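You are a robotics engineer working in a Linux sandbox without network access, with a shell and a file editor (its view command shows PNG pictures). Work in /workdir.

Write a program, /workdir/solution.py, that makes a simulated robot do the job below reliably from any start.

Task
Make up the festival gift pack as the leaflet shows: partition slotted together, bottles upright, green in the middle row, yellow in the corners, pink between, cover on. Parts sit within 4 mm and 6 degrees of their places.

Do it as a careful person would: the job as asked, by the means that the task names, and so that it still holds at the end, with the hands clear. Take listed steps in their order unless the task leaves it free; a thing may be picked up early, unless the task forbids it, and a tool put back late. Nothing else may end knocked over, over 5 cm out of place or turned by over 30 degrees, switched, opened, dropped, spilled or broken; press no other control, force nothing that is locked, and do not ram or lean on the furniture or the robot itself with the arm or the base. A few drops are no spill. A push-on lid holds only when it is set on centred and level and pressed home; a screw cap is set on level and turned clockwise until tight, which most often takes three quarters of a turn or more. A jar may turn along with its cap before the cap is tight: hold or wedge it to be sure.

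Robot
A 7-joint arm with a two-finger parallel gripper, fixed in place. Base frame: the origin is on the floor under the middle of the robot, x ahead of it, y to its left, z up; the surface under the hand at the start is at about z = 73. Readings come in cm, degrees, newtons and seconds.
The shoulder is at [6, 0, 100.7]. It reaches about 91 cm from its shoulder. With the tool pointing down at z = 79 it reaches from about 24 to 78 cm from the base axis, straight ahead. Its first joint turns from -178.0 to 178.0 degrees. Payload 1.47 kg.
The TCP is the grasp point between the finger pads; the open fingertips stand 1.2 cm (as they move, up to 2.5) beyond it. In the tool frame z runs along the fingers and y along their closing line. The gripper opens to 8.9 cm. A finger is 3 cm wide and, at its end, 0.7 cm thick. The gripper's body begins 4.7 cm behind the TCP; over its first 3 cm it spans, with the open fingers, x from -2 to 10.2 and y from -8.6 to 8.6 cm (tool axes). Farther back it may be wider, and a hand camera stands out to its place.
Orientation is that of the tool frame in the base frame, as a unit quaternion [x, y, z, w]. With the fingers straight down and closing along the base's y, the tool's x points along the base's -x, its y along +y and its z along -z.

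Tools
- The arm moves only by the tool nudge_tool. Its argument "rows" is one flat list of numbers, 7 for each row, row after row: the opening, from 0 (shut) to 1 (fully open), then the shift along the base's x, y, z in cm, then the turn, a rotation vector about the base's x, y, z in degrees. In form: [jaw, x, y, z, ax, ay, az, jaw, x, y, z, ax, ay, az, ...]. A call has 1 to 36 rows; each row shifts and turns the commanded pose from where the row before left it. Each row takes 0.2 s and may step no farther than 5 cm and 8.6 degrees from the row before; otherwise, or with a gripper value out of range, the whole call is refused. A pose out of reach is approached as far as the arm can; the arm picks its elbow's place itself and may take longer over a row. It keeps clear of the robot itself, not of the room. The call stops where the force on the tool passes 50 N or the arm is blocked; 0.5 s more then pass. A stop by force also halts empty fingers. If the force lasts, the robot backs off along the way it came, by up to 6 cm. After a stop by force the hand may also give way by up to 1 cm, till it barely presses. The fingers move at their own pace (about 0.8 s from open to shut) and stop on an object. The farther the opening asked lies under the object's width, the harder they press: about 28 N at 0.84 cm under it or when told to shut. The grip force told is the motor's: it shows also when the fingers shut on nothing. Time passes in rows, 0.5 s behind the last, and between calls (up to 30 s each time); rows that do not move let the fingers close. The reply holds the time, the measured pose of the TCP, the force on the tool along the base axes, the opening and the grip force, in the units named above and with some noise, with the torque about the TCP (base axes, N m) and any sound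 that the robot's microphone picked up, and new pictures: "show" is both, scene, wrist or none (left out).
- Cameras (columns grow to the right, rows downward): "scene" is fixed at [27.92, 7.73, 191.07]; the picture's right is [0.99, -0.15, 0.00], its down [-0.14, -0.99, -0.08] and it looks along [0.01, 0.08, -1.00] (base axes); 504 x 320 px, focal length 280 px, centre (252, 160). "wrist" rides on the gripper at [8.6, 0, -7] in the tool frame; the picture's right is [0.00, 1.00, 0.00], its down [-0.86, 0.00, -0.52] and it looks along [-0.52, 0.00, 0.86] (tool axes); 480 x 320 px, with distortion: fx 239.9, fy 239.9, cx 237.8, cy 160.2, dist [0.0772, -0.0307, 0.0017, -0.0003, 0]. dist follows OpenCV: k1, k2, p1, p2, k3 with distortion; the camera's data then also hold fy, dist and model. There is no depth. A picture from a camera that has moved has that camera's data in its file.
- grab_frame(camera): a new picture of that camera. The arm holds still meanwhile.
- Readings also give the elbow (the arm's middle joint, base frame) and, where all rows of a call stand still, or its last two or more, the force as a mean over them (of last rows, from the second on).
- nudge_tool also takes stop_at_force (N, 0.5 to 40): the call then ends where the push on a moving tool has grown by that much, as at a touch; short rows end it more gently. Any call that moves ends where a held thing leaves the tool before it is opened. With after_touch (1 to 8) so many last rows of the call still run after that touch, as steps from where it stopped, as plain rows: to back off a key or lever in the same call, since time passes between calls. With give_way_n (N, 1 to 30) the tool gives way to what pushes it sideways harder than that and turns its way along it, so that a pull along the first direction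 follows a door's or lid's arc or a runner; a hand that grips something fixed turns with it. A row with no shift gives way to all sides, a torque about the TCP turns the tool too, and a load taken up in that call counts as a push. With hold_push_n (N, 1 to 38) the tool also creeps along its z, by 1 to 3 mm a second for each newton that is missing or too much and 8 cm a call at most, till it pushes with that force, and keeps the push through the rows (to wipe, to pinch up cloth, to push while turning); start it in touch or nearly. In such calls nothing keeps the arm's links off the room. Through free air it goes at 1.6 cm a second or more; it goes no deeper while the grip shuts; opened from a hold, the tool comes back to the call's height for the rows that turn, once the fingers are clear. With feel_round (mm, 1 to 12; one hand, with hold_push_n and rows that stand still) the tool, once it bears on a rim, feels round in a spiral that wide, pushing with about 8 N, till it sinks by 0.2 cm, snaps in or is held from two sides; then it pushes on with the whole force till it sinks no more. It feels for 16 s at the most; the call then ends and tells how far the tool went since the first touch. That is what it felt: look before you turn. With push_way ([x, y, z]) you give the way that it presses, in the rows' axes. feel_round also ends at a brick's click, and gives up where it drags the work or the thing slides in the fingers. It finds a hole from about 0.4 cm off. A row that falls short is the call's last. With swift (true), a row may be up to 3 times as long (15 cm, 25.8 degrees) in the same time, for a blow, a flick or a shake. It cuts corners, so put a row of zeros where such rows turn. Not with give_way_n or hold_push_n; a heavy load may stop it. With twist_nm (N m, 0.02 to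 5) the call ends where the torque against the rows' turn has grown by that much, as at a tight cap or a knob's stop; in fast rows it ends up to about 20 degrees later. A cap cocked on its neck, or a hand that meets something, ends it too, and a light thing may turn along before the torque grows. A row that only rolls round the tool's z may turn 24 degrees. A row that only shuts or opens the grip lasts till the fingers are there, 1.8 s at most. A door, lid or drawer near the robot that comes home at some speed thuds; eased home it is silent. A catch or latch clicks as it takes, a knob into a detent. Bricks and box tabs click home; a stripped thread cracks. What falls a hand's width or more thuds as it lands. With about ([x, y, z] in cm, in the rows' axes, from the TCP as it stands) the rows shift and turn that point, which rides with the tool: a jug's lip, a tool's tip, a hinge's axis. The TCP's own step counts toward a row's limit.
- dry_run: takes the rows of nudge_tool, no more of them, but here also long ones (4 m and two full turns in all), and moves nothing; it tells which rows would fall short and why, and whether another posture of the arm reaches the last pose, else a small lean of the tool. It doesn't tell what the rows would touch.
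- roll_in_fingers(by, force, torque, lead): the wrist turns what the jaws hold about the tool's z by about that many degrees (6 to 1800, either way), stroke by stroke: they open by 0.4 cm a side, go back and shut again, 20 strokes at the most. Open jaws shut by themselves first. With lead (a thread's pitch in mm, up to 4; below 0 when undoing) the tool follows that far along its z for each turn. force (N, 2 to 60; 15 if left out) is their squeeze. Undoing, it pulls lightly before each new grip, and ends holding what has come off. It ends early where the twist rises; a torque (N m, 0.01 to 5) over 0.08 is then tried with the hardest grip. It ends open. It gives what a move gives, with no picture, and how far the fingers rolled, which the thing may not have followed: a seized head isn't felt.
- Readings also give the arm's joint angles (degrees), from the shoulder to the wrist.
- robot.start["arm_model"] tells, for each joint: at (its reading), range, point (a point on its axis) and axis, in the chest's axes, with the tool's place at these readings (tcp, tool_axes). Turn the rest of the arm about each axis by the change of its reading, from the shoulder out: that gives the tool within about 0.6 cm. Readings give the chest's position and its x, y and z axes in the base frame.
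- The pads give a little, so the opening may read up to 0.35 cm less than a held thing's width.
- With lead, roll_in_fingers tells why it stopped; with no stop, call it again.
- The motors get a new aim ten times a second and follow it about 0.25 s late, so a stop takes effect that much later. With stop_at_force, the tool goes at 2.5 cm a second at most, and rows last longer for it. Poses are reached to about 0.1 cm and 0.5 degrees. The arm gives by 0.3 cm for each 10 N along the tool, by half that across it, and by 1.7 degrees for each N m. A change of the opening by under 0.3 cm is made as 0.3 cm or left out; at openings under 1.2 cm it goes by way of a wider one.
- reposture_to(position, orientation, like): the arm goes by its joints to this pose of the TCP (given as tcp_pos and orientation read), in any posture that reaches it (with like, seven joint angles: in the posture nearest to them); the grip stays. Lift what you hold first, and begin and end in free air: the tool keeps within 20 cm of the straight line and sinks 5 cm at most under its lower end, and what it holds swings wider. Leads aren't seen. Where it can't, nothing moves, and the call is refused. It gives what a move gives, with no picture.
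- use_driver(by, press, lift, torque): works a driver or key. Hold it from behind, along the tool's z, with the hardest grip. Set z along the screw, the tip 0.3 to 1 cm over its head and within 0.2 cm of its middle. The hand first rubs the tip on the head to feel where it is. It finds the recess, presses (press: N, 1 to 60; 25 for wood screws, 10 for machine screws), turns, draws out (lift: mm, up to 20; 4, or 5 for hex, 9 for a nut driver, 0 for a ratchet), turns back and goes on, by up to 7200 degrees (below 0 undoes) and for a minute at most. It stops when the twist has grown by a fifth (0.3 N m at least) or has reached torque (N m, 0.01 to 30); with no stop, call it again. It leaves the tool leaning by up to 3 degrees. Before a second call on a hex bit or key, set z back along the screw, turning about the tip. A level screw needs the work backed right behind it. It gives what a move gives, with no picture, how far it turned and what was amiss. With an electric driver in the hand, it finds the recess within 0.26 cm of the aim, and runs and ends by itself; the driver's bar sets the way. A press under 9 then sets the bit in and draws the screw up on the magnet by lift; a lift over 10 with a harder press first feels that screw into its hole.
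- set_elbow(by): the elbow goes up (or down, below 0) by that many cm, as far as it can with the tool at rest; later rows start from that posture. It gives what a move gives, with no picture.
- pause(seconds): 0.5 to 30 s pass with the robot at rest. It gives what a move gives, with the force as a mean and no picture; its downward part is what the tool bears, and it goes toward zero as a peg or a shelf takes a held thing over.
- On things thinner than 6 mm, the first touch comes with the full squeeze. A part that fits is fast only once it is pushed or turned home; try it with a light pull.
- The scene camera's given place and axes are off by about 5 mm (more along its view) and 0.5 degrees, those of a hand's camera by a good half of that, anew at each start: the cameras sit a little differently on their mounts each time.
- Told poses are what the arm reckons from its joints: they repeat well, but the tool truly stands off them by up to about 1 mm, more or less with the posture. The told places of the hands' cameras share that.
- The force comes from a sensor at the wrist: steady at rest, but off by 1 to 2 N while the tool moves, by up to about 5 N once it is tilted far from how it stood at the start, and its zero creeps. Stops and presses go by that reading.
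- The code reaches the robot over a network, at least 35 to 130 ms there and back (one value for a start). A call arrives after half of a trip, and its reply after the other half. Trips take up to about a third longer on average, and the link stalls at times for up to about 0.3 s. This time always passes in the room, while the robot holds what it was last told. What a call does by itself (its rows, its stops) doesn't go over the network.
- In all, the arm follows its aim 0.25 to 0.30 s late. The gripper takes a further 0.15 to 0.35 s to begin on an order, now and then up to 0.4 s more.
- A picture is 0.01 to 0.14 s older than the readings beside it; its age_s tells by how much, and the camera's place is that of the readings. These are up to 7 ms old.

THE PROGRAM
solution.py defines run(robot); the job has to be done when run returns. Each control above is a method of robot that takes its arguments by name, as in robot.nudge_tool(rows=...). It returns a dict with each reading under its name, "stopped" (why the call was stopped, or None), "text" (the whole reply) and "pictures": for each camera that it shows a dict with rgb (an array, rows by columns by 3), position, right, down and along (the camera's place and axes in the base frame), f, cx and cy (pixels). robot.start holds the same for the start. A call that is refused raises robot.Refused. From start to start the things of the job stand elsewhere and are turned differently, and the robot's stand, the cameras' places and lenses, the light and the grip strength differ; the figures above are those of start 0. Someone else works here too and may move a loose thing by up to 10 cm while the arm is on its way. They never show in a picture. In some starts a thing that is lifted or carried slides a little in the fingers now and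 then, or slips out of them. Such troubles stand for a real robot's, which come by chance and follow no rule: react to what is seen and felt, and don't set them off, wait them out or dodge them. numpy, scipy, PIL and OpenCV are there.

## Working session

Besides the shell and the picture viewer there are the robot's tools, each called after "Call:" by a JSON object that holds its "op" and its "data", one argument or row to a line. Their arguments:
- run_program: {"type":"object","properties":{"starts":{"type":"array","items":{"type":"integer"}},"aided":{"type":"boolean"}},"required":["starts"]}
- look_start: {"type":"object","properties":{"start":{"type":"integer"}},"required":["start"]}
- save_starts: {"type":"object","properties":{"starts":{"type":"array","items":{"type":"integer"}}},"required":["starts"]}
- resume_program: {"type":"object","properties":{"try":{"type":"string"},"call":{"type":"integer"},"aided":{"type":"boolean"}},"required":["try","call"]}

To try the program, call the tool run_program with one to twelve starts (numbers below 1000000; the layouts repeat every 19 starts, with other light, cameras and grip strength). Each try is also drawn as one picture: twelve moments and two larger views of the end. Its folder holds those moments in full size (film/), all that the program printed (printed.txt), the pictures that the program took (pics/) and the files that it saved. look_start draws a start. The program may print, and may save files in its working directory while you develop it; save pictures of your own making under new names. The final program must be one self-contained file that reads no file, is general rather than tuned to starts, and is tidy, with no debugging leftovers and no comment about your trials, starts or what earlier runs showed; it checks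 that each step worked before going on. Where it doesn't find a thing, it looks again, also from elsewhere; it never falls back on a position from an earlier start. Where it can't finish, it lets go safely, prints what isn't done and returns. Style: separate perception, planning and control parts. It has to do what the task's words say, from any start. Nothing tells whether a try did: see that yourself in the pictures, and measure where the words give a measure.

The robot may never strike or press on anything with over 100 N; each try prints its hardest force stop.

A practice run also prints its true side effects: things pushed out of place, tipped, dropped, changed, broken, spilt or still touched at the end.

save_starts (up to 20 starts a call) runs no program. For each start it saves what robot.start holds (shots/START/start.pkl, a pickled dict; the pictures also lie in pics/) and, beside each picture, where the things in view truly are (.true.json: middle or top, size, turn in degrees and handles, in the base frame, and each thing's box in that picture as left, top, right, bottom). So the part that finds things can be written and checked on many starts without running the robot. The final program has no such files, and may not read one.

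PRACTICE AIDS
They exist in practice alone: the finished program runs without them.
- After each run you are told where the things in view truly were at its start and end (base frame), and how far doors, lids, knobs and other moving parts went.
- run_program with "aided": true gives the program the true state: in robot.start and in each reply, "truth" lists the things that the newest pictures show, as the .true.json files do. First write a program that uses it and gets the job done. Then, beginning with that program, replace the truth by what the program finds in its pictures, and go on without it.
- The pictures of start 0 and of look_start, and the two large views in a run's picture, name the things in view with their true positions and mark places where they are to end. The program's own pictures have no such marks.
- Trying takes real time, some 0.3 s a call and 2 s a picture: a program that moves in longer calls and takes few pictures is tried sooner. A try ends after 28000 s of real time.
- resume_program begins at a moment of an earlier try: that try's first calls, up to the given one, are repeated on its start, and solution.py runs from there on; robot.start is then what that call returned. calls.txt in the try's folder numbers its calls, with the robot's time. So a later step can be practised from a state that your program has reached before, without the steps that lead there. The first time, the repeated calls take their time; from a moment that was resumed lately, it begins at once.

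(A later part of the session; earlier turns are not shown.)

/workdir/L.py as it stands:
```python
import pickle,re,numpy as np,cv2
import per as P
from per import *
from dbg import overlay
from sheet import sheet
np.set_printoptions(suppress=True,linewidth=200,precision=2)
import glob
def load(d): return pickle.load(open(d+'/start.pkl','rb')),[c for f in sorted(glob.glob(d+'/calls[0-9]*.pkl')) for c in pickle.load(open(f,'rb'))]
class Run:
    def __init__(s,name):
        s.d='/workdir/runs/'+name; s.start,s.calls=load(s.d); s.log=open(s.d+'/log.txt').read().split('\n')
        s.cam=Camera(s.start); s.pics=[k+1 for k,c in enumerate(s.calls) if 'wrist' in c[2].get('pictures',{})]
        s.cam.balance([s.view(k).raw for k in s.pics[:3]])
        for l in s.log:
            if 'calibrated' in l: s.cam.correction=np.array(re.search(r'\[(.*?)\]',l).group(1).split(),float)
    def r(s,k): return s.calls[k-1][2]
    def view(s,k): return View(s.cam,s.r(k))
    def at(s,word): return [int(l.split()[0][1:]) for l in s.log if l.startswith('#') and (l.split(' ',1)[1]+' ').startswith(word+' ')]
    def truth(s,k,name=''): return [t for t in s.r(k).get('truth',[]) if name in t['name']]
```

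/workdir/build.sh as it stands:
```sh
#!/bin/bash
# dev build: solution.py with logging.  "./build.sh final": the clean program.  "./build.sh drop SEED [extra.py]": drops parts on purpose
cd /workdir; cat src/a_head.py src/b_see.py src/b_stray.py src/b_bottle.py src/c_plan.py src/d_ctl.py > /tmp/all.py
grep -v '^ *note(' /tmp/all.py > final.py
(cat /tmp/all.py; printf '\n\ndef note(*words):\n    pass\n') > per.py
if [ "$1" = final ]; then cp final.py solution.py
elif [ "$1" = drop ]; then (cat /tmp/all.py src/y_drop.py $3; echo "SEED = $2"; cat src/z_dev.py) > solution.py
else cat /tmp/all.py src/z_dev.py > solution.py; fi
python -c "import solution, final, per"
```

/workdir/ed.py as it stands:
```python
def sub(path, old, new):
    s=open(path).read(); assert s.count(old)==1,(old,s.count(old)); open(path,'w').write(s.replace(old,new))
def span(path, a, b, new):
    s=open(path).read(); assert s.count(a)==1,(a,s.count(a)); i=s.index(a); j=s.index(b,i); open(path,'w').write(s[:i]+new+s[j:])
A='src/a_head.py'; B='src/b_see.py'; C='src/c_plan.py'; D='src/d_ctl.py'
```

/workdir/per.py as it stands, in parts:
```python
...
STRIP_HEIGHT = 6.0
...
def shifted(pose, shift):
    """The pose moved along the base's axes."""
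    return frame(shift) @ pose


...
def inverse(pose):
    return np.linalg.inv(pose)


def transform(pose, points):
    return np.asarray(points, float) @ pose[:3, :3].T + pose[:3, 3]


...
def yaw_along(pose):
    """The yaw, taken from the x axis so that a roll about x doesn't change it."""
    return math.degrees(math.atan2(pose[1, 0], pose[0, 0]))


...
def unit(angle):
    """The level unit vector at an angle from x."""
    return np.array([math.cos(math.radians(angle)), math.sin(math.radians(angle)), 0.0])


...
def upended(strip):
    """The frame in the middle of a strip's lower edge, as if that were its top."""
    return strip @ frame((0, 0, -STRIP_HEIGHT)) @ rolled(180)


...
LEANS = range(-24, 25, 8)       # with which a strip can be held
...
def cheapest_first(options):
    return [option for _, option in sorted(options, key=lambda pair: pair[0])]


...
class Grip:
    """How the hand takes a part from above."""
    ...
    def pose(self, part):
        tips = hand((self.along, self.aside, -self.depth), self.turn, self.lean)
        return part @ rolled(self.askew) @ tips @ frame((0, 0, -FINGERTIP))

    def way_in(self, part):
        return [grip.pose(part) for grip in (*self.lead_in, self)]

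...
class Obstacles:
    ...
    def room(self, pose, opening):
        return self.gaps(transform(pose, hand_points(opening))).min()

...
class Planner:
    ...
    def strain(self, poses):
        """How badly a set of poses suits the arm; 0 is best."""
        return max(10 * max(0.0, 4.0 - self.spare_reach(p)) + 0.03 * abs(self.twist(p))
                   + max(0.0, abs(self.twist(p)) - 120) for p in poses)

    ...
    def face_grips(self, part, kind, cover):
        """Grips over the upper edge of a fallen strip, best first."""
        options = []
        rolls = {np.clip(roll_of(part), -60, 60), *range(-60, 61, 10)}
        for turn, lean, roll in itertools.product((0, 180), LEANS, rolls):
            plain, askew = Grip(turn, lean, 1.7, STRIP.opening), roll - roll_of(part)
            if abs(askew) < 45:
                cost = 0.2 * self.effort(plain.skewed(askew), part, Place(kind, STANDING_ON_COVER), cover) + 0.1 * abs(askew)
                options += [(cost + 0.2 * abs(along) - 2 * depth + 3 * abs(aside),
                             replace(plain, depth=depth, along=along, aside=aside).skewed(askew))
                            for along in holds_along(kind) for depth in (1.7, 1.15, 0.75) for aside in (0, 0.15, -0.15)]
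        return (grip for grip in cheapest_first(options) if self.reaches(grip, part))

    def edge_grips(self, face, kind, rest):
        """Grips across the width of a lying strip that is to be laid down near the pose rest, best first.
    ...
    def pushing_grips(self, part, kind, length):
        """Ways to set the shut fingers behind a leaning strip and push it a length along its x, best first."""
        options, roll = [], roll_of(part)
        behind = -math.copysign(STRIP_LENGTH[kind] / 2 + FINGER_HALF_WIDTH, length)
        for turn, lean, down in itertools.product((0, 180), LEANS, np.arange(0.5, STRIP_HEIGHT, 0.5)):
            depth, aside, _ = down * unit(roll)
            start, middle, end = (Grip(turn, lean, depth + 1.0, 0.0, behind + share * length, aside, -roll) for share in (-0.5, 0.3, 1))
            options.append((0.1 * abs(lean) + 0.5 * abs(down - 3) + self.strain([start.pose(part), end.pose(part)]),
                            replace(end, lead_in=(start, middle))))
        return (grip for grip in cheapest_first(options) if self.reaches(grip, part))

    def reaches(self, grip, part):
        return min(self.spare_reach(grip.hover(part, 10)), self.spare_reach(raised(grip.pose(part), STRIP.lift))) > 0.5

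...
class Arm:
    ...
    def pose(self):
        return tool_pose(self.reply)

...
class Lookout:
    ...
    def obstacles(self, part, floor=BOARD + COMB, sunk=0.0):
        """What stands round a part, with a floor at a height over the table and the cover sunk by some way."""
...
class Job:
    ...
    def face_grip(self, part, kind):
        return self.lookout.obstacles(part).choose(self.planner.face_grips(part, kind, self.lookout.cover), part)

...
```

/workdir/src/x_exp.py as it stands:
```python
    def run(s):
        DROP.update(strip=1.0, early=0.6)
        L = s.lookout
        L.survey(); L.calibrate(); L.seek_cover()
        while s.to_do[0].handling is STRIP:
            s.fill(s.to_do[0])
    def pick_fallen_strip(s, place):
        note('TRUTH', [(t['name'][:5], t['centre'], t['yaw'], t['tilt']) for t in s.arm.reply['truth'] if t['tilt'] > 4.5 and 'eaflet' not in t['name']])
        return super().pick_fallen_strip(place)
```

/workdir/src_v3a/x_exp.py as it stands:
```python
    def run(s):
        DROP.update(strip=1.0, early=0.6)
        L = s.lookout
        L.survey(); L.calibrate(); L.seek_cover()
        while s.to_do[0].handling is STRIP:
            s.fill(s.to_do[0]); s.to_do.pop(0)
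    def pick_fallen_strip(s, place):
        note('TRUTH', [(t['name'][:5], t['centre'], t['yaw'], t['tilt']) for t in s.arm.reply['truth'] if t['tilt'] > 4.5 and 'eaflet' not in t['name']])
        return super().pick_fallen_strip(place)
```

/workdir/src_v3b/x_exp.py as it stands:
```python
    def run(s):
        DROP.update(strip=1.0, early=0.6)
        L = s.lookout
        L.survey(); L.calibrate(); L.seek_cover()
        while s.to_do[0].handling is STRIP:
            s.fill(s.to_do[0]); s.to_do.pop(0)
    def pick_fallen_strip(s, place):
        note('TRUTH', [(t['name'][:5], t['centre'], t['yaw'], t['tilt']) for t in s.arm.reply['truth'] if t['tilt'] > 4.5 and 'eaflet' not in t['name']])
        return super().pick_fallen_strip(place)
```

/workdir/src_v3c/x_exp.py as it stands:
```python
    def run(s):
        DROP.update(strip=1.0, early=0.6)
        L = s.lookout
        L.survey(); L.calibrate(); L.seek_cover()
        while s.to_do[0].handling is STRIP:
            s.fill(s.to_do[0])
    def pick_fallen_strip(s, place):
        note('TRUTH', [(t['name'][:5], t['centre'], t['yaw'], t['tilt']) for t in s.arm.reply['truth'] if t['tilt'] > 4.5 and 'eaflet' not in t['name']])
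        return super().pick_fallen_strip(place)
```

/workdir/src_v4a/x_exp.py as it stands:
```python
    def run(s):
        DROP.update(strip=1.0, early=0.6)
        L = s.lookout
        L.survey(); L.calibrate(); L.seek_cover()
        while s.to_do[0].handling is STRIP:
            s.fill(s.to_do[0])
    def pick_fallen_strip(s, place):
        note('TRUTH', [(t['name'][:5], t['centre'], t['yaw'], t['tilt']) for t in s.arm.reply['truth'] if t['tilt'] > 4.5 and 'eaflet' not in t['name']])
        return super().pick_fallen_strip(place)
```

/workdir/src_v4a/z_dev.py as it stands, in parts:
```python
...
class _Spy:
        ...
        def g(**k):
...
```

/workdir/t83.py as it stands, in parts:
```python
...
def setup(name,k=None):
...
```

```bash
cd /workdir && cat > t84.py <<'E'
from t83 import *
for name,k in (('045_start14',56),('045_start12',56),('026_start3',None),('025_start1',None)):
    J,part,place,me=setup(name,k)
    ob=J.lookout.obstacles(part)
    print(name, 'cover frame',transform(inverse(J.lookout.cover),[part[:3,3],upended(part)[:3,3]]).tolist(), [(k,np.round(transform(inverse(J.lookout.cover),p[:3,3]),1).tolist()) for k,p in J.lookout.racked])
    for length in (3.5,-3.5,5.5,-5.5):
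        G=list(J.planner.pushing_grips(part,place.kind,length))
        best=max([(min(ob.room(p,0) for p in g.way_in(part)),g.turn,g.lean,round(g.depth,1)) for g in G],default=None)
        fg=J.face_grip(shifted(part,length*unit(yaw_along(part))),place.kind)
        print('  ',length,len(G),best,fg and (fg.lean,fg.along,round(fg.askew),fg.depth))
E
python t84.py | sed 's/np.float64//g'
```

```text
045_start14 cover frame [[-0.06667132708995638, 11.000025224250365, -2.8999999999999915], [-0.10755421012336797, 14.484645522541868, -7.784234839420563]] [('long', [-0.1, 10.8, -3.0]), ('short', [-0.1, 20.0, -3.0]), ('short', [-0.1, 17.7, -3.0]), ('short', [-0.1, 15.4, -3.0])]
   3.5 12 ((-0.6624454814119183), 0, 24, (4.3)) (24, (9.45), 16, 1.7)
   -3.5 140 ((0.30375022895724724), 180, 0, (3.4)) None
   5.5 4 ((-1.1536588217922485), 180, -24, (5.1)) (24, (7.56), 16, 1.7)
   -5.5 128 ((0.3021672886096084), 180, 0, (3.4)) None
045_start12 cover frame [[-1.002355867181386, 10.24000892165271, -2.1299999999999955], [-1.038311002651099, 13.251796261470588, -7.319204587212383]] [('long', [-0.1, 10.6, -3.0]), ('short', [-0.0, 20.0, -3.0]), ('short', [-0.1, 17.7, -3.0]), ('short', [0.0, 15.4, -3.0])]
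   3.5 32 ((-0.14873335139297125), 0, 24, (2.3)) (24, (9.45), 10, 1.7)
   -3.5 154 ((-0.1200894970374847), 180, 0, (4.0)) None
   5.5 26 ((-0.14869637307615022), 0, 24, (1.4)) (24, (7.56), 0, 1.7)
   -5.5 150 ((-0.1174312213662759), 180, -8, (4.0)) (24, (-9.45), 30, 1.15)
026_start3 cover frame [[-0.21630063603826244, 10.389139234549198, -2.25], [-0.23896480666467568, 13.153032342383533, -7.575446575061633]] [('long', [-0.0, 10.7, -3.0]), ('short', [-0.1, 20.0, -3.0]), ('short', [-0.1, 17.7, -3.0]), ('short', [-0.1, 15.4, -3.0])]
   3.5 0 None (24, (9.45), 17, 1.7)
   -3.5 124 ((-0.12096493072807987), 180, -16, (3.2)) (24, (-9.45), 37, 1.7)
   5.5 0 None (24, (7.56), 17, 1.7)
   -5.5 114 ((-0.12013770370568153), 180, 8, (3.2)) (24, (-9.45), 37, 1.7)
025_start1 cover frame [[0.23345106512233116, 8.913899292688534, -1.9699999999999989], [0.19051587928754543, 10.922543619107707, -7.623627555805328]] [('long', [-30.2, 11.3, -3.0]), ('short', [0.1, 20.1, -3.0]), ('short', [0.1, 17.8, -3.0]), ('short', [0.1, 15.4, -3.0])]
   3.5 0 None None
   -3.5 114 ((-0.5762016698836732), 180, 0, (3.4)) (16, (-9.45), 40, 1.7)
   5.5 0 None (24, (9.45), 10, 1.7)
   -5.5 104 ((-0.5896875457112571), 180, 0, (3.4)) (24, (-9.45), 40, 1.7)
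```

```bash
cd /workdir && cat > e_tmp.py <<'E'
from ed import *
span(C,'        for turn, lean, down in itertools.product((0, 180), LEANS, np.arange(0.5','        return (grip for grip in cheapest_first(options) if self.reaches(grip, part))\n\n    def reaches','''        for turn, lean, down, wide in itertools.product(range(0, 360, 90), LEANS, np.arange(0.5, STRIP_HEIGHT, 0.75), (0, 0.4, 0.8)):
            depth, aside, _ = down * unit(roll) + [1.0, math.copysign(wide, roll), 0]
            start, middle, end = (Grip(turn, lean, depth, 0.0, behind + share * length, aside, -roll) for share in (-0.5, 0.3, 1))
            options.append((0.1 * abs(lean) + 0.5 * abs(down - 3) + 2 * wide + self.strain([start.pose(part), end.pose(part)]),
                            replace(end, lead_in=(start, middle))))
''')
E
python e_tmp.py && ./build.sh && python t84.py | sed 's/np.float64//g' | grep -v cover; python t83.py 045_start14:56 045_start12:56 026_start3 025_start1
```

```text
   3.5 30 ((0.14105456414476691), 0, 24, (2.6)) (24, (9.45), 16, 1.7)
   -3.5 614 ((0.5684442904509467), 270, 24, (2.6)) None
   5.5 18 ((-0.16075147247537203), 0, 24, (3.8)) (24, (7.56), 16, 1.7)
   -5.5 560 ((0.5683453566792224), 270, 24, (2.6)) None
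   3.5 120 ((0.5236389621300418), 270, 24, (1.4)) (24, (9.45), 10, 1.7)
   -3.5 660 ((0.7337163614259197), 90, 0, (4.7)) None
   5.5 90 ((0.3177070927792869), 270, 24, (4.0)) (24, (7.56), 0, 1.7)
   -5.5 638 ((0.5964215146436856), 90, 0, (4.7)) (24, (-9.45), 30, 1.15)
   3.5 2 ((-1.5046515040021404), 180, -24, (6.1)) (24, (9.45), 17, 1.7)
   -3.5 518 ((0.5242908417630175), 270, 16, (4.1)) (24, (-9.45), 37, 1.7)
   5.5 0 None (24, (7.56), 17, 1.7)
   -5.5 486 ((0.5177902510307888), 270, 16, (4.1)) (24, (-9.45), 37, 1.7)
   3.5 0 None None
   -3.5 496 ((0.6732285598857004), 270, 24, (4.3)) (16, (-9.45), 40, 1.7)
   5.5 0 None (24, (9.45), 10, 1.7)
   -5.5 456 ((0.6597426840581306), 270, 24, (4.3)) (24, (-9.45), 40, 1.7)
045_start14:56 long roll -36 [6.8, 69.0, 77.5] ['-', '-', '-', 'push', 'cover', '-'] 1.9
045_start12:56 long roll -30 [12.9, 66.1, 78.0] ['-', '-', '-', 'push', 'cover', '-'] 2.0
026_start3 long roll -27 [7.5, 71.0, 78.0] ['-', '-', '-', 'push', 'cover', '-'] 3.3
025_start1 long roll -20 [7.1, 71.9, 78.0] ['-', '-', '-', 'push', 'cover', '-'] 4.8
```

```bash
cd /workdir && ./build.sh drop 21 src/x_exp.py
```

```text
(no output)
```

Call:
{"op": "run_program", "data": {
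  "starts": [3,1,14,12,4,6,11,16],
  "aided": true
}}

```text
start 3: the program ran to its end; ended at 1105 s after 450 calls; force stops 0; side effects: none; picture: runs/046_start3/film.png
truly, at the start (base frame, cm): gift pack base middle [32.9, 51.5, 76.0], turned 107.0 degrees; gift pack cover middle [14.8, 80.3, 79.5], turned -39.0 degrees; long partition strip middle [6.6, 70.1, 76.8], turned -39.0 degrees; long partition strip middle [8.0, 71.9, 76.8], turned -39.0 degrees; short partition strip middle [2.3, 64.7, 76.8], turned -39.0 degrees; short partition strip middle [3.7, 66.5, 76.8], turned -39.0 degrees; short partition strip middle [5.2, 68.3, 76.8], turned -39.0 degrees; mango sherbet bottle middle [44.6, 20.2, 80.0], turned 20.0 degrees; rose sherbet bottle middle [50.6, 13.6, 80.0], turned 57.0 degrees; rose sherbet bottle middle [56.5, 18.4, 80.0], turned 39.0 degrees; mango sherbet bottle middle [51.4, 24.6, 80.0], turned 48.0 degrees; khus sherbet bottle middle [40.4, 26.0, 80.0], turned 12.0 degrees; khus sherbet bottle middle [46.3, 30.8, 80.0], turned 57.0 degrees; khus sherbet bottle middle [52.2, 35.6, 80.0], turned 39.0 degrees; khus sherbet bottle middle [56.5, 40.9, 80.0], turned -122.0 degrees; mango sherbet bottle middle [57.1, 31.4, 80.0], turned -140.0 degrees
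truly, at the end (base frame, cm): gift pack base middle [33.1, 51.5, 76.0], turned 108.0 degrees; gift pack cover middle [14.8, 80.8, 79.5], turned -38.0 degrees; long partition strip middle [35.6, 52.3, 76.8], turned -72.0 degrees; long partition strip middle [30.6, 50.7, 76.8], turned -73.0 degrees; short partition strip middle [33.1, 51.5, 76.8], turned -162.0 degrees; short partition strip middle [34.7, 46.4, 76.8], turned -162.0 degrees; short partition strip middle [31.5, 56.6, 76.8], turned -163.0 degrees; mango sherbet bottle middle [44.6, 20.2, 80.0], turned 20.0 degrees; rose sherbet bottle middle [50.6, 13.6, 80.0], turned 57.0 degrees; rose sherbet bottle middle [56.5, 18.4, 80.0], turned 39.0 degrees; mango sherbet bottle middle [51.4, 24.6, 80.0], turned 48.0 degrees; khus sherbet bottle middle [40.4, 26.0, 80.0], turned 12.0 degrees; khus sherbet bottle middle [46.3, 30.8, 80.0], turned 57.0 degrees; khus sherbet bottle middle [52.2, 35.6, 80.0], turned 39.0 degrees; khus sherbet bottle middle [56.5, 40.9, 80.0], turned -122.0 degrees; mango sherbet bottle middle [57.1, 31.4, 80.0], turned -140.0 degrees
long strip: the part slipped out of the fingers
long strip: the part slipped out of the fingers
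long strip: the part slipped out of the fingers
short strip: the part slipped out of the fingers
short strip: the part slipped out of the fingers
short strip: no short strip stands free in the rack
short strip: the part slipped out of the fingers
short strip: the fingers met something on their way down
short strip: the fingers met something on their way down
The gift pack is made up.

start 1: the program ran to its end; ended at 1212 s after 474 calls; force stops 0; side effects: none; picture: runs/046_start1/film.png
truly, at the start (base frame, cm): gift pack base middle [30.6, 48.5, 76.0], turned -130.0 degrees; gift pack cover middle [13.9, 79.0, 79.5], turned -44.0 degrees; long partition strip middle [4.9, 69.5, 76.8], turned -44.0 degrees; long partition strip middle [6.5, 71.2, 76.8], turned -44.0 degrees; short partition strip middle [0.1, 64.5, 76.8], turned -44.0 degrees; short partition strip middle [1.7, 66.2, 76.8], turned -44.0 degrees; short partition strip middle [3.3, 67.9, 76.8], turned -44.0 degrees; mango sherbet bottle middle [45.9, 14.9, 80.0], turned 66.0 degrees; rose sherbet bottle middle [52.5, 8.5, 80.0], turned -124.0 degrees; rose sherbet bottle middle [56.8, 13.4, 80.0], turned 39.0 degrees; mango sherbet bottle middle [51.8, 19.7, 80.0], turned 48.0 degrees; khus sherbet bottle middle [40.9, 21.2, 80.0], turned 12.0 degrees; khus sherbet bottle middle [46.8, 25.9, 80.0], turned 57.0 degrees; khus sherbet bottle middle [52.8, 30.6, 80.0], turned 39.0 degrees; khus sherbet bottle middle [58.7, 35.4, 80.0], turned 21.0 degrees; mango sherbet bottle middle [57.8, 24.4, 80.0], turned 30.0 degrees
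truly, at the end (base frame, cm): gift pack base middle [30.6, 48.5, 76.0], turned -130.0 degrees; gift pack cover middle [13.6, 78.4, 79.5], turned -45.0 degrees; long partition strip middle [28.5, 50.2, 76.8], turned -130.0 degrees; long partition strip middle [32.6, 46.7, 76.8], turned -130.0 degrees; short partition strip middle [-3.2, 61.5, 73.6], turned -45.0 degrees; short partition strip middle [1.1, 65.8, 76.8], turned -45.0 degrees; short partition strip middle [2.8, 67.4, 76.8], turned -45.0 degrees; mango sherbet bottle middle [45.9, 14.9, 80.0], turned 66.0 degrees; rose sherbet bottle middle [52.5, 8.5, 80.0], turned -124.0 degrees; rose sherbet bottle middle [56.8, 13.4, 80.0], turned 39.0 degrees; mango sherbet bottle middle [51.8, 19.7, 80.0], turned 48.0 degrees; khus sherbet bottle middle [46.8, 25.9, 80.0], turned 57.0 degrees; khus sherbet bottle middle [52.8, 30.6, 80.0], turned 39.0 degrees; khus sherbet bottle middle [58.7, 35.4, 80.0], turned 21.0 degrees; mango sherbet bottle middle [57.8, 24.4, 80.0], turned 30.0 degrees; rose sherbet bottle middle [62.8, 18.1, 80.0], turned 21.0 degrees
long strip: the part slipped out of the fingers
long strip: the part slipped out of the fingers
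short strip: the part slipped out of the fingers
short strip: the fingers could not take the fallen strip as it lay
short strip: the fingers could not take the fallen strip as it lay
short strip: the fingers could not take the fallen strip as it lay
short strip: the fingers could not take the fallen strip as it lay
short strip: the fingers could not take the fallen strip as it lay
short strip: the fingers could not take the fallen strip as it lay
short strip: the fingers could not take the fallen strip as it lay
short strip: the fingers could not take the fallen strip as it lay
short strip: the fingers could not take the fallen strip as it lay
Stopped: the short strip could not be put in its place.
Not put in place: short strip, short strip, short strip, green bottle, green bottle, green bottle, green bottle, pink bottle, pink bottle, pink bottle, pink bottle, yellow bottle, yellow bottle, yellow bottle, yellow bottle, cover

start 14: the program ran to its end; ended at 2820 s after 1063 calls; force stops 0; side effects: none; picture: runs/046_start14/film.png
truly, at the start (base frame, cm): gift pack base middle [39.4, 47.6, 76.0], turned 153.0 degrees; gift pack cover middle [16.1, 77.6, 79.5], turned -48.0 degrees; long partition strip middle [6.4, 68.8, 76.8], turned -48.0 degrees; long partition strip middle [8.1, 70.3, 76.8], turned -48.0 degrees; short partition strip middle [1.3, 64.1, 76.8], turned -48.0 degrees; short partition strip middle [3.0, 65.7, 76.8], turned -48.0 degrees; short partition strip middle [4.7, 67.2, 76.8], turned -48.0 degrees; mango sherbet bottle middle [49.8, 14.3, 80.0], turned 70.0 degrees; rose sherbet bottle middle [56.0, 9.8, 80.0], turned -131.0 degrees; rose sherbet bottle middle [60.9, 13.7, 80.0], turned 43.0 degrees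; mango sherbet bottle middle [55.4, 19.5, 80.0], turned 52.0 degrees; khus sherbet bottle middle [44.3, 20.1, 80.0], turned 16.0 degrees; khus sherbet bottle middle [49.9, 25.3, 80.0], turned 61.0 degrees; khus sherbet bottle middle [55.4, 30.5, 80.0], turned 43.0 degrees; khus sherbet bottle middle [60.9, 35.8, 80.0], turned 25.0 degrees; mango sherbet bottle middle [60.9, 24.7, 80.0], turned 34.0 degrees
truly, at the end (base frame, cm): gift pack base middle [39.4, 47.6, 76.0], turned 153.0 degrees; gift pack cover middle [17.2, 78.8, 79.5], turned -45.0 degrees; long partition strip middle [40.5, 49.9, 76.8], turned 153.0 degrees; long partition strip middle [38.1, 45.2, 76.8], turned 153.0 degrees; short partition strip middle [-5.1, 68.1, 73.7], turned -68.0 degrees; short partition strip middle [39.4, 47.6, 76.8], turned -118.0 degrees; short partition strip middle [44.0, 45.1, 76.8], turned -117.0 degrees; mango sherbet bottle middle [49.8, 14.3, 80.0], turned 70.0 degrees; rose sherbet bottle middle [56.0, 9.8, 80.0], turned -131.0 degrees; rose sherbet bottle middle [60.9, 13.7, 80.0], turned 43.0 degrees; mango sherbet bottle middle [55.4, 19.5, 80.0], turned 52.0 degrees; khus sherbet bottle middle [44.3, 20.1, 80.0], turned 16.0 degrees; khus sherbet bottle middle [49.9, 25.3, 80.0], turned 61.0 degrees; khus sherbet bottle middle [55.4, 30.5, 80.0], turned 43.0 degrees; khus sherbet bottle middle [60.9, 35.8, 80.0], turned 25.0 degrees; mango sherbet bottle middle [60.9, 24.7, 80.0], turned 34.0 degrees
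long strip: the part slipped out of the fingers
long strip: the fingers could not take the fallen strip as it lay
long strip: no long strip stands free in the rack
long strip: the part slipped out of the fingers
short strip: the part slipped out of the fingers
short strip: the fingers could not take the fallen strip as it lay
short strip: the fingers could not take the fallen strip as it lay
short strip: the part slipped out of the fingers
short strip: no short strip stands free in the rack
short strip: no short strip stands free in the rack
short strip: no short strip stands free in the rack
short strip: no short strip stands free in the rack
short strip: no short strip stands free in the rack
short strip: no short strip stands free in the rack
short strip: no short strip stands free in the rack
short strip: no short strip stands free in the rack
short strip: no short strip stands free in the rack
short strip: no short strip stands free in the rack
Stopped: the short strip could not be put in its place.
Not put in place: short strip, green bottle, green bottle, green bottle, green bottle, pink bottle, pink bottle, pink bottle, pink bottle, yellow bottle, yellow bottle, yellow bottle, yellow bottle, cover

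start 12: the program ran to its end; ended at 1797 s after 847 calls; force stops 0; side effects: none; picture: runs/046_start12/film.png
truly, at the start (base frame, cm): gift pack base middle [35.6, 47.2, 76.0], turned -163.0 degrees; gift pack cover middle [21.2, 74.5, 79.5], turned -50.0 degrees; long partition strip middle [11.2, 66.1, 76.8], turned -50.0 degrees; long partition strip middle [13.0, 67.5, 76.8], turned -50.0 degrees; short partition strip middle [5.9, 61.6, 76.8], turned -50.0 degrees; short partition strip middle [7.7, 63.1, 76.8], turned -50.0 degrees; short partition strip middle [9.4, 64.6, 76.8], turned -50.0 degrees; mango sherbet bottle middle [45.9, 17.7, 80.0], turned 81.0 degrees; rose sherbet bottle middle [52.4, 10.6, 80.0], turned -129.0 degrees; rose sherbet bottle middle [58.4, 17.2, 80.0], turned 38.0 degrees; mango sherbet bottle middle [53.5, 23.5, 80.0], turned 47.0 degrees; khus sherbet bottle middle [42.6, 25.1, 80.0], turned 11.0 degrees; khus sherbet bottle middle [48.6, 29.8, 80.0], turned 56.0 degrees; khus sherbet bottle middle [54.6, 34.5, 80.0], turned 38.0 degrees; khus sherbet bottle middle [60.6, 39.1, 80.0], turned 20.0 degrees; mango sherbet bottle middle [59.5, 28.2, 80.0], turned 29.0 degrees
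truly, at the end (base frame, cm): gift pack base middle [35.5, 47.1, 76.0], turned -164.0 degrees; gift pack cover middle [20.3, 77.0, 79.5], turned -53.0 degrees; long partition strip middle [34.8, 49.7, 76.8], turned -164.0 degrees; long partition strip middle [35.6, 44.4, 79.4], turned -164.0 degrees; short partition strip middle [4.1, 64.9, 76.8], turned -53.0 degrees; short partition strip middle [10.6, 69.7, 75.7], turned -53.0 degrees; short partition strip middle [7.8, 67.7, 76.8], turned -53.0 degrees; mango sherbet bottle middle [45.9, 17.7, 80.0], turned 81.0 degrees; rose sherbet bottle middle [52.4, 10.6, 80.0], turned -129.0 degrees; rose sherbet bottle middle [58.4, 17.2, 80.0], turned 38.0 degrees; mango sherbet bottle middle [53.5, 23.5, 80.0], turned 47.0 degrees; khus sherbet bottle middle [42.6, 25.1, 80.0], turned 11.0 degrees; khus sherbet bottle middle [48.6, 29.8, 80.0], turned 56.0 degrees; khus sherbet bottle middle [54.6, 34.5, 80.0], turned 38.0 degrees; khus sherbet bottle middle [60.6, 39.1, 80.0], turned 20.0 degrees; mango sherbet bottle middle [59.5, 28.2, 80.0], turned 29.0 degrees
long strip: the part slipped out of the fingers
long strip: no long strip stands free in the rack
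long strip: the part slipped out of the fingers
long strip: the fingers could not take the fallen strip as it lay
short strip: the part slipped out of the fingers
short strip: the part does not go into its place
short strip: the part does not go into its place
short strip: the part does not go into its place
short strip: the part does not go into its place
short strip: the part does not go into its place
Stopped: a strip has fallen where the fingers cannot get round it.
Not put in place: short strip, short strip, short strip, green bottle, green bottle, green bottle, green bottle, pink bottle, pink bottle, pink bottle, pink bottle, yellow bottle, yellow bottle, yellow bottle, yellow bottle, cover

start 4: the program ran to its end; ended at 859 s after 380 calls; force stops 0; side effects: none; picture: runs/046_start4/film.png
truly, at the start (base frame, cm): gift pack base middle [30.3, 38.8, 76.0], turned -145.0 degrees; gift pack cover middle [18.5, 64.2, 79.5], turned -47.0 degrees; long partition strip middle [8.8, 55.4, 76.8], turned -47.0 degrees; long partition strip middle [10.5, 56.9, 76.8], turned -47.0 degrees; short partition strip middle [3.8, 50.7, 76.8], turned -47.0 degrees; short partition strip middle [5.4, 52.2, 76.8], turned -47.0 degrees; short partition strip middle [7.1, 53.8, 76.8], turned -47.0 degrees; mango sherbet bottle middle [53.8, -0.3, 80.0], turned 82.0 degrees; rose sherbet bottle middle [60.3, -4.9, 80.0], turned 73.0 degrees; rose sherbet bottle middle [64.7, 1.4, 80.0], turned 55.0 degrees; mango sherbet bottle middle [58.1, 5.9, 80.0], turned 64.0 degrees; khus sherbet bottle middle [47.2, 4.2, 80.0], turned 28.0 degrees; khus sherbet bottle middle [51.5, 10.5, 80.0], turned 73.0 degrees; khus sherbet bottle middle [55.8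, 16.7, 80.0], turned 55.0 degrees; khus sherbet bottle middle [60.2, 23.0, 80.0], turned 37.0 degrees; mango sherbet bottle middle [62.4, 12.2, 80.0], turned 46.0 degrees
truly, at the end (base frame, cm): gift pack base middle [30.3, 38.9, 76.0], turned -144.0 degrees; gift pack cover middle [18.0, 63.9, 79.5], turned -48.0 degrees; long partition strip middle [28.7, 41.0, 76.8], turned -144.0 degrees; long partition strip middle [31.8, 36.7, 76.8], turned -144.0 degrees; short partition strip middle [30.3, 38.9, 76.8], turned -54.0 degrees; short partition strip middle [34.6, 42.0, 76.8], turned -54.0 degrees; short partition strip middle [25.9, 35.8, 76.8], turned -54.0 degrees; mango sherbet bottle middle [53.8, -0.3, 80.0], turned 82.0 degrees; rose sherbet bottle middle [60.3, -4.9, 80.0], turned 73.0 degrees; rose sherbet bottle middle [64.7, 1.4, 80.0], turned 55.0 degrees; mango sherbet bottle middle [58.1, 5.9, 80.0], turned 64.0 degrees; khus sherbet bottle middle [47.2, 4.2, 80.0], turned 28.0 degrees; khus sherbet bottle middle [51.5, 10.5, 80.0], turned 73.0 degrees; khus sherbet bottle middle [55.8, 16.7, 80.0], turned 55.0 degrees; khus sherbet bottle middle [60.2, 23.0, 80.0], turned 37.0 degrees; mango sherbet bottle middle [62.4, 12.2, 80.0], turned 46.0 degrees
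long strip: the part slipped out of the fingers
long strip: the part slipped out of the fingers
short strip: the part slipped out of the fingers
short strip: the part slipped out of the fingers
short strip: the fingers could not take the fallen strip as it lay
short strip: the fingers could not take the fallen strip as it lay
short strip: the part slipped out of the fingers
short strip: the part slipped out of the fingers
The gift pack is made up.

start 6: the program ran to its end; ended at 1689 s after 507 calls; force stops 0; side effects: none; picture: runs/046_start6/film.png
truly, at the start (base frame, cm): gift pack base middle [33.3, 37.3, 76.0], turned 41.0 degrees; gift pack cover middle [15.6, 65.8, 79.5], turned -45.0 degrees; long partition strip middle [6.3, 56.6, 76.8], turned -45.0 degrees; long partition strip middle [7.9, 58.2, 76.8], turned -45.0 degrees; short partition strip middle [1.4, 51.7, 76.8], turned -45.0 degrees; short partition strip middle [3.0, 53.3, 76.8], turned -45.0 degrees; short partition strip middle [4.7, 55.0, 76.8], turned -45.0 degrees; mango sherbet bottle middle [47.6, 6.8, 80.0], turned 74.0 degrees; rose sherbet bottle middle [53.9, -0.4, 80.0], turned 155.0 degrees; rose sherbet bottle middle [58.6, 7.0, 80.0], turned 47.0 degrees; mango sherbet bottle middle [52.7, 12.4, 80.0], turned 56.0 degrees; khus sherbet bottle middle [41.7, 12.2, 80.0], turned 20.0 degrees; khus sherbet bottle middle [46.8, 17.8, 80.0], turned 65.0 degrees; khus sherbet bottle middle [51.9, 23.4, 80.0], turned 47.0 degrees; khus sherbet bottle middle [57.1, 29.0, 80.0], turned 29.0 degrees; mango sherbet bottle middle [57.8, 18.0, 80.0], turned 38.0 degrees
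truly, at the end (base frame, cm): gift pack base middle [33.3, 37.3, 76.0], turned 41.0 degrees; gift pack cover middle [15.6, 65.8, 79.5], turned -45.0 degrees; long partition strip middle [29.5, 41.6, 76.8], turned -131.0 degrees; long partition strip middle [31.6, 39.3, 76.8], turned -139.0 degrees; short partition strip middle [1.4, 51.7, 76.8], turned -45.0 degrees; short partition strip middle [3.0, 53.3, 76.8], turned -45.0 degrees; short partition strip middle [4.7, 54.9, 76.8], turned -45.0 degrees; mango sherbet bottle middle [47.6, 6.8, 80.0], turned 74.0 degrees; rose sherbet bottle middle [53.9, -0.4, 80.0], turned 155.0 degrees; rose sherbet bottle middle [58.6, 7.0, 80.0], turned 47.0 degrees; mango sherbet bottle middle [52.7, 12.4, 80.0], turned 56.0 degrees; khus sherbet bottle middle [41.7, 12.2, 80.0], turned 20.0 degrees; khus sherbet bottle middle [46.8, 17.8, 80.0], turned 65.0 degrees; khus sherbet bottle middle [51.9, 23.4, 80.0], turned 47.0 degrees; khus sherbet bottle middle [57.1, 29.0, 80.0], turned 29.0 degrees; mango sherbet bottle middle [57.8, 18.0, 80.0], turned 38.0 degrees
long strip: the part slipped out of the fingers
long strip: no long strip stands free in the rack
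long strip: no long strip stands free in the rack
long strip: no long strip stands free in the rack
long strip: no long strip stands free in the rack
long strip: no long strip stands free in the rack
long strip: no long strip stands free in the rack
long strip: no long strip stands free in the rack
long strip: no long strip stands free in the rack
long strip: no long strip stands free in the rack
long strip: no long strip stands free in the rack
Stopped: the long strip could not be put in its place.
Not put in place: long strip, short strip, short strip, short strip, green bottle, green bottle, green bottle, green bottle, pink bottle, pink bottle, pink bottle, pink bottle, yellow bottle, yellow bottle, yellow bottle, yellow bottle, cover

start 11: the program ran to its end; ended at 940 s after 425 calls; force stops 0; side effects: none; picture: runs/046_start11/film.png
truly, at the start (base frame, cm): gift pack base middle [34.8, 30.1, 76.0], turned 4.0 degrees; gift pack cover middle [22.2, 59.7, 79.5], turned -43.0 degrees; long partition strip middle [13.2, 50.1, 76.8], turned -43.0 degrees; long partition strip middle [14.8, 51.8, 76.8], turned -43.0 degrees; short partition strip middle [8.5, 45.1, 76.8], turned -43.0 degrees; short partition strip middle [10.1, 46.8, 76.8], turned -43.0 degrees; short partition strip middle [11.7, 48.5, 76.8], turned -43.0 degrees; mango sherbet bottle middle [55.1, -2.1, 80.0], turned -60.0 degrees; rose sherbet bottle middle [64.1, -8.8, 80.0], turned 49.0 degrees; rose sherbet bottle middle [68.3, -2.2, 80.0], turned 46.0 degrees; mango sherbet bottle middle [62.6, 3.4, 80.0], turned 55.0 degrees; khus sherbet bottle middle [50.1, 3.1, 80.0], turned 121.0 degrees; khus sherbet bottle middle [56.9, 9.0, 80.0], turned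 64.0 degrees; khus sherbet bottle middle [62.2, 14.4, 80.0], turned 46.0 degrees; khus sherbet bottle middle [67.5, 19.8, 80.0], turned 28.0 degrees; mango sherbet bottle middle [67.9, 8.8, 80.0], turned 37.0 degrees
truly, at the end (base frame, cm): gift pack base middle [34.8, 30.0, 76.0], turned 4.0 degrees; gift pack cover middle [22.3, 60.6, 79.5], turned -41.0 degrees; long partition strip middle [34.6, 32.7, 76.8], turned -176.0 degrees; long partition strip middle [35.0, 27.4, 76.8], turned 4.0 degrees; short partition strip middle [34.8, 30.0, 76.8], turned -86.0 degrees; short partition strip middle [40.1, 30.4, 76.8], turned -86.0 degrees; short partition strip middle [29.5, 29.6, 76.8], turned -86.0 degrees; mango sherbet bottle middle [55.1, -2.1, 80.0], turned -60.0 degrees; rose sherbet bottle middle [64.1, -8.8, 80.0], turned 49.0 degrees; rose sherbet bottle middle [68.3, -2.2, 80.0], turned 46.0 degrees; mango sherbet bottle middle [62.6, 3.4, 80.0], turned 55.0 degrees; khus sherbet bottle middle [50.1, 3.1, 80.0], turned 121.0 degrees; khus sherbet bottle middle [56.9, 9.0, 80.0], turned 64.0 degrees; khus sherbet bottle middle [62.2, 14.4, 80.0], turned 46.0 degrees; khus sherbet bottle middle [67.5, 19.8, 80.0], turned 28.0 degrees; mango sherbet bottle middle [67.9, 8.8, 80.0], turned 37.0 degrees
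long strip: the part slipped out of the fingers
long strip: the part slipped out of the fingers
long strip: the part does not go into its place
short strip: the part slipped out of the fingers
short strip: the part slipped out of the fingers
short strip: the part slipped out of the fingers
The gift pack is made up.

start 16: the program ran to its end; ended at 1134 s after 420 calls; force stops 0; side effects: none; picture: runs/046_start16/film.png
truly, at the start (base frame, cm): gift pack base middle [41.6, 45.8, 76.0], turned -127.0 degrees; gift pack cover middle [25.9, 74.5, 79.5], turned -48.0 degrees; long partition strip middle [16.1, 65.8, 76.8], turned -48.0 degrees; long partition strip middle [17.8, 67.3, 76.8], turned -48.0 degrees; short partition strip middle [10.9, 61.2, 76.8], turned -48.0 degrees; short partition strip middle [12.7, 62.7, 76.8], turned -48.0 degrees; short partition strip middle [14.4, 64.2, 76.8], turned -48.0 degrees; mango sherbet bottle middle [53.6, 21.4, 80.0], turned 58.0 degrees; rose sherbet bottle middle [57.6, 13.1, 80.0], turned -70.0 degrees; rose sherbet bottle middle [64.3, 18.5, 80.0], turned 31.0 degrees; mango sherbet bottle middle [60.1, 25.3, 80.0], turned 40.0 degrees; khus sherbet bottle middle [49.5, 28.2, 80.0], turned 4.0 degrees; khus sherbet bottle middle [55.9, 32.2, 80.0], turned 49.0 degrees; khus sherbet bottle middle [62.4, 36.1, 80.0], turned 31.0 degrees; khus sherbet bottle middle [68.9, 40.1, 80.0], turned 13.0 degrees; mango sherbet bottle middle [66.6, 29.3, 80.0], turned 22.0 degrees
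truly, at the end (base frame, cm): gift pack base middle [41.6, 45.8, 76.0], turned -127.0 degrees; gift pack cover middle [22.6, 78.0, 79.5], turned -47.0 degrees; long partition strip middle [39.5, 47.5, 76.8], turned -127.0 degrees; long partition strip middle [29.6, 54.9, 73.1], turned -135.0 degrees; short partition strip middle [11.2, 60.8, 76.8], turned -47.0 degrees; short partition strip middle [12.9, 62.4, 76.8], turned -47.0 degrees; short partition strip middle [14.5, 63.9, 76.8], turned -47.0 degrees; mango sherbet bottle middle [53.6, 21.4, 80.0], turned 58.0 degrees; rose sherbet bottle middle [57.6, 13.1, 80.0], turned -70.0 degrees; rose sherbet bottle middle [64.3, 18.5, 80.0], turned 31.0 degrees; mango sherbet bottle middle [60.1, 25.3, 80.0], turned 40.0 degrees; khus sherbet bottle middle [49.5, 28.2, 80.0], turned 4.0 degrees; khus sherbet bottle middle [55.9, 32.2, 80.0], turned 49.0 degrees; khus sherbet bottle middle [62.4, 36.1, 80.0], turned 31.0 degrees; khus sherbet bottle middle [68.9, 40.1, 80.0], turned 13.0 degrees; mango sherbet bottle middle [66.6, 29.3, 80.0], turned 22.0 degrees
long strip: the part slipped out of the fingers
long strip: the part slipped out of the fingers
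long strip: the fingers could not take the fallen strip as it lay
long strip: the fingers could not take the fallen strip as it lay
long strip: the fingers could not take the fallen strip as it lay
long strip: the arm fell short of its aim
long strip: the arm fell short of its aim
long strip: the arm fell short of its aim
long strip: the arm fell short of its aim
long strip: the arm fell short of its aim
long strip: the arm fell short of its aim
Stopped: the long strip could not be put in its place.
Not put in place: long strip, short strip, short strip, short strip, green bottle, green bottle, green bottle, green bottle, pink bottle, pink bottle, pink bottle, pink bottle, yellow bottle, yellow bottle, yellow bottle, yellow bottle, cover
```

```bash
cd /workdir; cat > lg2.sh <<'E'
#!/bin/bash
# lg2.sh RUN from to [regex]
awk -v a=$2 -v b=$3 '{k=$1; sub(/#/,"",k); if (k+0>=a && k+0<=b) print}' runs/$1/log.txt | grep -E "${4:-DROPPED|TRUTH|measured|edge|raising|laid|MISHAP|REFUS|SLIDE|SHIFT|PUSH|TIP|standing|AGAIN|home}" | sed -E 's/ +/ /g; s/np.float64//g; s/\]> \[\[.*//; s/(\.[0-9]{2})[0-9]+/\1/g; s/ \[\[.*sup/ sup/; s/ sd .*//' | cut -c1-${5:-170}
E
chmod +x lg2.sh; echo == 1; ./lg2.sh 046_start1 170 290 | head -22; echo == 16;  ./lg2.sh 046_start16 80 290 | head -32
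```

```text
== 1
#171 edge touch {'hold_push_n': 4.0} 0 6.80 -0.02 14.02 [ 0.09 0.27 -0.74] [ 0.57 -1.29 3.49]
#172 edges 5.15 [2.36 1.63 6.34] [ 0.1 0.46 -1.22]
#173 SLIDE [-0.73 -1.31 0. ] Grip(turn=0, lean=0, depth=-0.8, opening=0.0, along=(0.0), aside=0.0, askew=0.0, lead_in=())
#178 MISHAP the fingers could not take the fallen strip as it lay
#186 TRUTH ((short (-3.00 61.60 73.60) -44.00 98))
#194 standing 3 short short
#201 measured 0.69 103.07 [-3.14 61.67 73.27] <[-5.17 59.58 72.59] yaw 134.8 tilt 76.9> sup 0.22 n 85
#207 edge touch {'hold_push_n': 4.0} 0 6.80 0.93 13.07 [ 0.05 0.21 -0.83] [ 0.29 -1.17 3.52]
#208 edges 5.25 [2.89 1.37 6.6 ] [ 0.06 0.44 -1.31]
#209 SLIDE [-0.37 -1.45 0. ] Grip(turn=0, lean=0, depth=-0.8, opening=0.0, along=(0.0), aside=0.0, askew=0.0, lead_in=())
#214 MISHAP the fingers could not take the fallen strip as it lay
#222 TRUTH ((short (-3.00 61.60 73.60) -44.00 98))
#230 standing 3 short short
#237 measured 0.71 101.23 [-3.1 61.66 73.33] <[-5.15 59.55 72.74] yaw 131.7 tilt 78.8> sup 0.25 n 96
#243 edge touch {'hold_push_n': 4.0} 0 6.80 2.77 11.23 [-0. 0.12 -0.82] [ 0.57 -1.16 3.32]
#244 edges 5.15 [2.68 1.68 5.84] [ 0.04 0.34 -1.29]
#245 SLIDE [-0.37 -1.45 0. ] Grip(turn=0, lean=0, depth=-0.8, opening=0.0, along=(0.0), aside=0.0, askew=0.0, lead_in=())
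#250 MISHAP the fingers could not take the fallen strip as it lay
#258 TRUTH ((short (-3.00 61.60 73.60) -44.00 98))
#266 standing 3 short short
#273 measured 0.71 98.93 [-3.11 61.66 73.4 ] <[-5.18 59.54 72.93] yaw 131.5 tilt 81.1> sup 0.23 n 92
#279 edge touch {'hold_push_n': 4.0} 0 6.80 -1.93 8.93 [-0.1 0.13 -1.16] [ 1.27 -1.06 3.69]
== 16
#81 edge touch {'hold_push_n': 4.0} 0 -9.45 -1.70 -5.30 [-0.03 0.21 -0.16] [-1.49 -0.86 3.63]
#82 edges 5.20 [-2.42 1.76 4.31] [-0.06 0.38 -0.48]
#83 SHIFT COVER 5.01
#93 MISHAP the fingers could not take the fallen strip as it lay
#101 TRUTH ((long (32.80 56.40 73.10) -133.00 90))
#110 standing 1 short short short
#117 measured 0.69 -86.54 [32.86 56.43 72.98] <[35.06 54.39 73.16] yaw -133.5 tilt 86.5> sup 0.47 n 220
#117 SLIDE [-2.87 -0.88 0. ] Grip(turn=0, lean=0, depth=-0.8, opening=0.0, along=(0.0), aside=0.0, askew=0.0, lead_in=())
#122 MISHAP the fingers could not take the fallen strip as it lay
#130 TRUTH ((long (30.30 55.70 73.10) -133.00 90))
#139 standing 1 short short short
#146 measured 0.73 -86.62 [30.34 55.71 73.02] <[32.53 53.67 73.19] yaw -135.0 tilt 86.6> sup 0.50 n 252
#152 edge touch {'hold_push_n': 4.0} 0 9.45 3.62 3.38 [-0.02 0.24 -0.29] [-0.58 -1.69 3.81]
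#153 edges 5.15 [-1.79 1.33 4.38] [-0.1 0.39 -0.57]
#154 SLIDE [-1.02 -1.1 0. ] Grip(turn=0, lean=0, depth=-0.8, opening=0.0, along=(0.0), aside=0.0, askew=0.0, lead_in=())
#159 MISHAP the fingers could not take the fallen strip as it lay
#167 TRUTH ((long (29.50 54.80 73.10) -133.00 90))
#176 standing 1 short short short
#183 measured 0.74 -87.15 [29.55 54.82 73.01] <[31.73 52.77 73.15] yaw -133.3 tilt 87.2> sup 0.49 n 249
#189 edge touch {'hold_push_n': 4.0} -8 9.45 -2.85 2.85 [-0.02 0.02 0.1 ] [-0.22 -2.22 3.75]
#190 edges 6.00 [ 0.76 -1.04 3.94] [-0.13 0.01 -0.14]
#194 MISHAP the arm fell short of its aim
#209 TRUTH ((long (29.60 54.80 73.10) -133.00 90))
#218 standing 1 short short short
#225 measured 0.75 -87.24 [29.56 54.83 73. ] <[31.74 52.77 73.14] yaw -136.2 tilt 87.2> sup 0.49 n 250
#231 edge touch {'hold_push_n': 4.0} -8 9.45 -2.76 2.76 [-0.06 0.08 0.14] [-1.46 -2.32 3.62]
#232 edges 6.00 [ 0.81 -1.39 4.1 ] [-0.17 0.03 -0.1 ]
#236 MISHAP the arm fell short of its aim
#251 TRUTH ((long (29.60 54.70 73.10) -134.00 90))
#260 standing 1 short short short
#267 measured 0.74 -87.20 [29.62 54.77 73.04] <[31.78 52.7 73.18] yaw -134.9 tilt 87.2> sup 0.39 n 177
#273 edge touch {'hold_push_n': 4.0} -8 9.45 -2.80 2.80 [0. 0.04 0.15] [-0.61 -2.76 3.61]
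```

```bash
cd /workdir; echo == 6; ./lg2.sh 046_start6 20 130 'TRUTH|measured|MISHAP|standing|fallen|strips|inspect' 250 | head -16; echo == 14; grep -n 'MISHAP' runs/046_start14/log.txt | sed -n 8,10p; echo == 12;  grep -E 'MISHAP' runs/046_start12/log.txt | head -6
```

```text
== 6
#28 MISHAP the part slipped out of the fingers
#32 inspect long 0.16 [0. 0.07 0.13] 0.12
#36 inspect long 0.18 [0. 0. 0.42] 0.42
#36 TRUTH ((long (29.60 41.40 76.80) -131.00 10))
#45 standing 2 short short short long
#45 fallen ()
#52 fallen ()
#59 fallen ()
#66 fallen ()
#68 strips ((short <[ 1.31 51.84 79.86] yaw -46.0 tilt 0.0>) (short <[ 4.62 55.03 79.86] yaw -46.0 tilt 0.0>) (long <[ 7.85 58.16 79.86] yaw -46.0 tilt 0.0>) (short <[ 3.04 53.36 79.86] yaw -46.0 tilt 0.0>))
#85 inspect long 1.00 [ 0. -0.02 -0.08] 0.03
#88 strips ((short <[ 1.24 51.77 79.86] yaw -44.5 tilt 0.0>) (short <[ 4.62 55.03 79.86] yaw -46.0 tilt 0.0>) (short <[ 3.11 53.29 79.86] yaw -46.0 tilt 0.0>))
#89 strips ((short <[ 2.83 53.44 79.86] yaw -46.0 tilt 0.0>) (short <[ 4.48 55.04 79.86] yaw -46.0 tilt 0.0>) (short <[ 1.17 51.84 79.86] yaw -44.5 tilt 0.0>))
#90 strips ((short <[ 1.38 51.76 79.86] yaw -46.0 tilt 0.0>) (short <[ 4.69 54.96 79.86] yaw -44.5 tilt 0.0>) (short <[ 3.04 53.36 79.86] yaw -44.5 tilt 0.0>))
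#91 strips ((short <[ 3.11 53.29 79.86] yaw -46.0 tilt 0.0>) (short <[ 4.76 54.89 79.86] yaw -46.0 tilt 0.0>) (short <[ 1.52 51.62 79.86] yaw -46.0 tilt 0.0>))
#92 strips ((short <[ 1.24 51.77 79.86] yaw -46.0 tilt 0.0>) (short <[ 4.48 55.04 79.86] yaw -46.0 tilt 0.0>) (short <[ 2.83 53.44 79.86] yaw -44.5 tilt 0.0>))
== 14
177:#348 MISHAP the part slipped out of the fingers
206:#415 MISHAP no short strip stands free in the rack
230:#487 MISHAP no short strip stands free in the rack
== 12
#28 MISHAP the part slipped out of the fingers
#88 MISHAP no long strip stands free in the rack
#115 MISHAP the part slipped out of the fingers
#144 MISHAP the fingers could not take the fallen strip as it lay
#193 MISHAP the part slipped out of the fingers
#327 MISHAP the part does not go into its place
```

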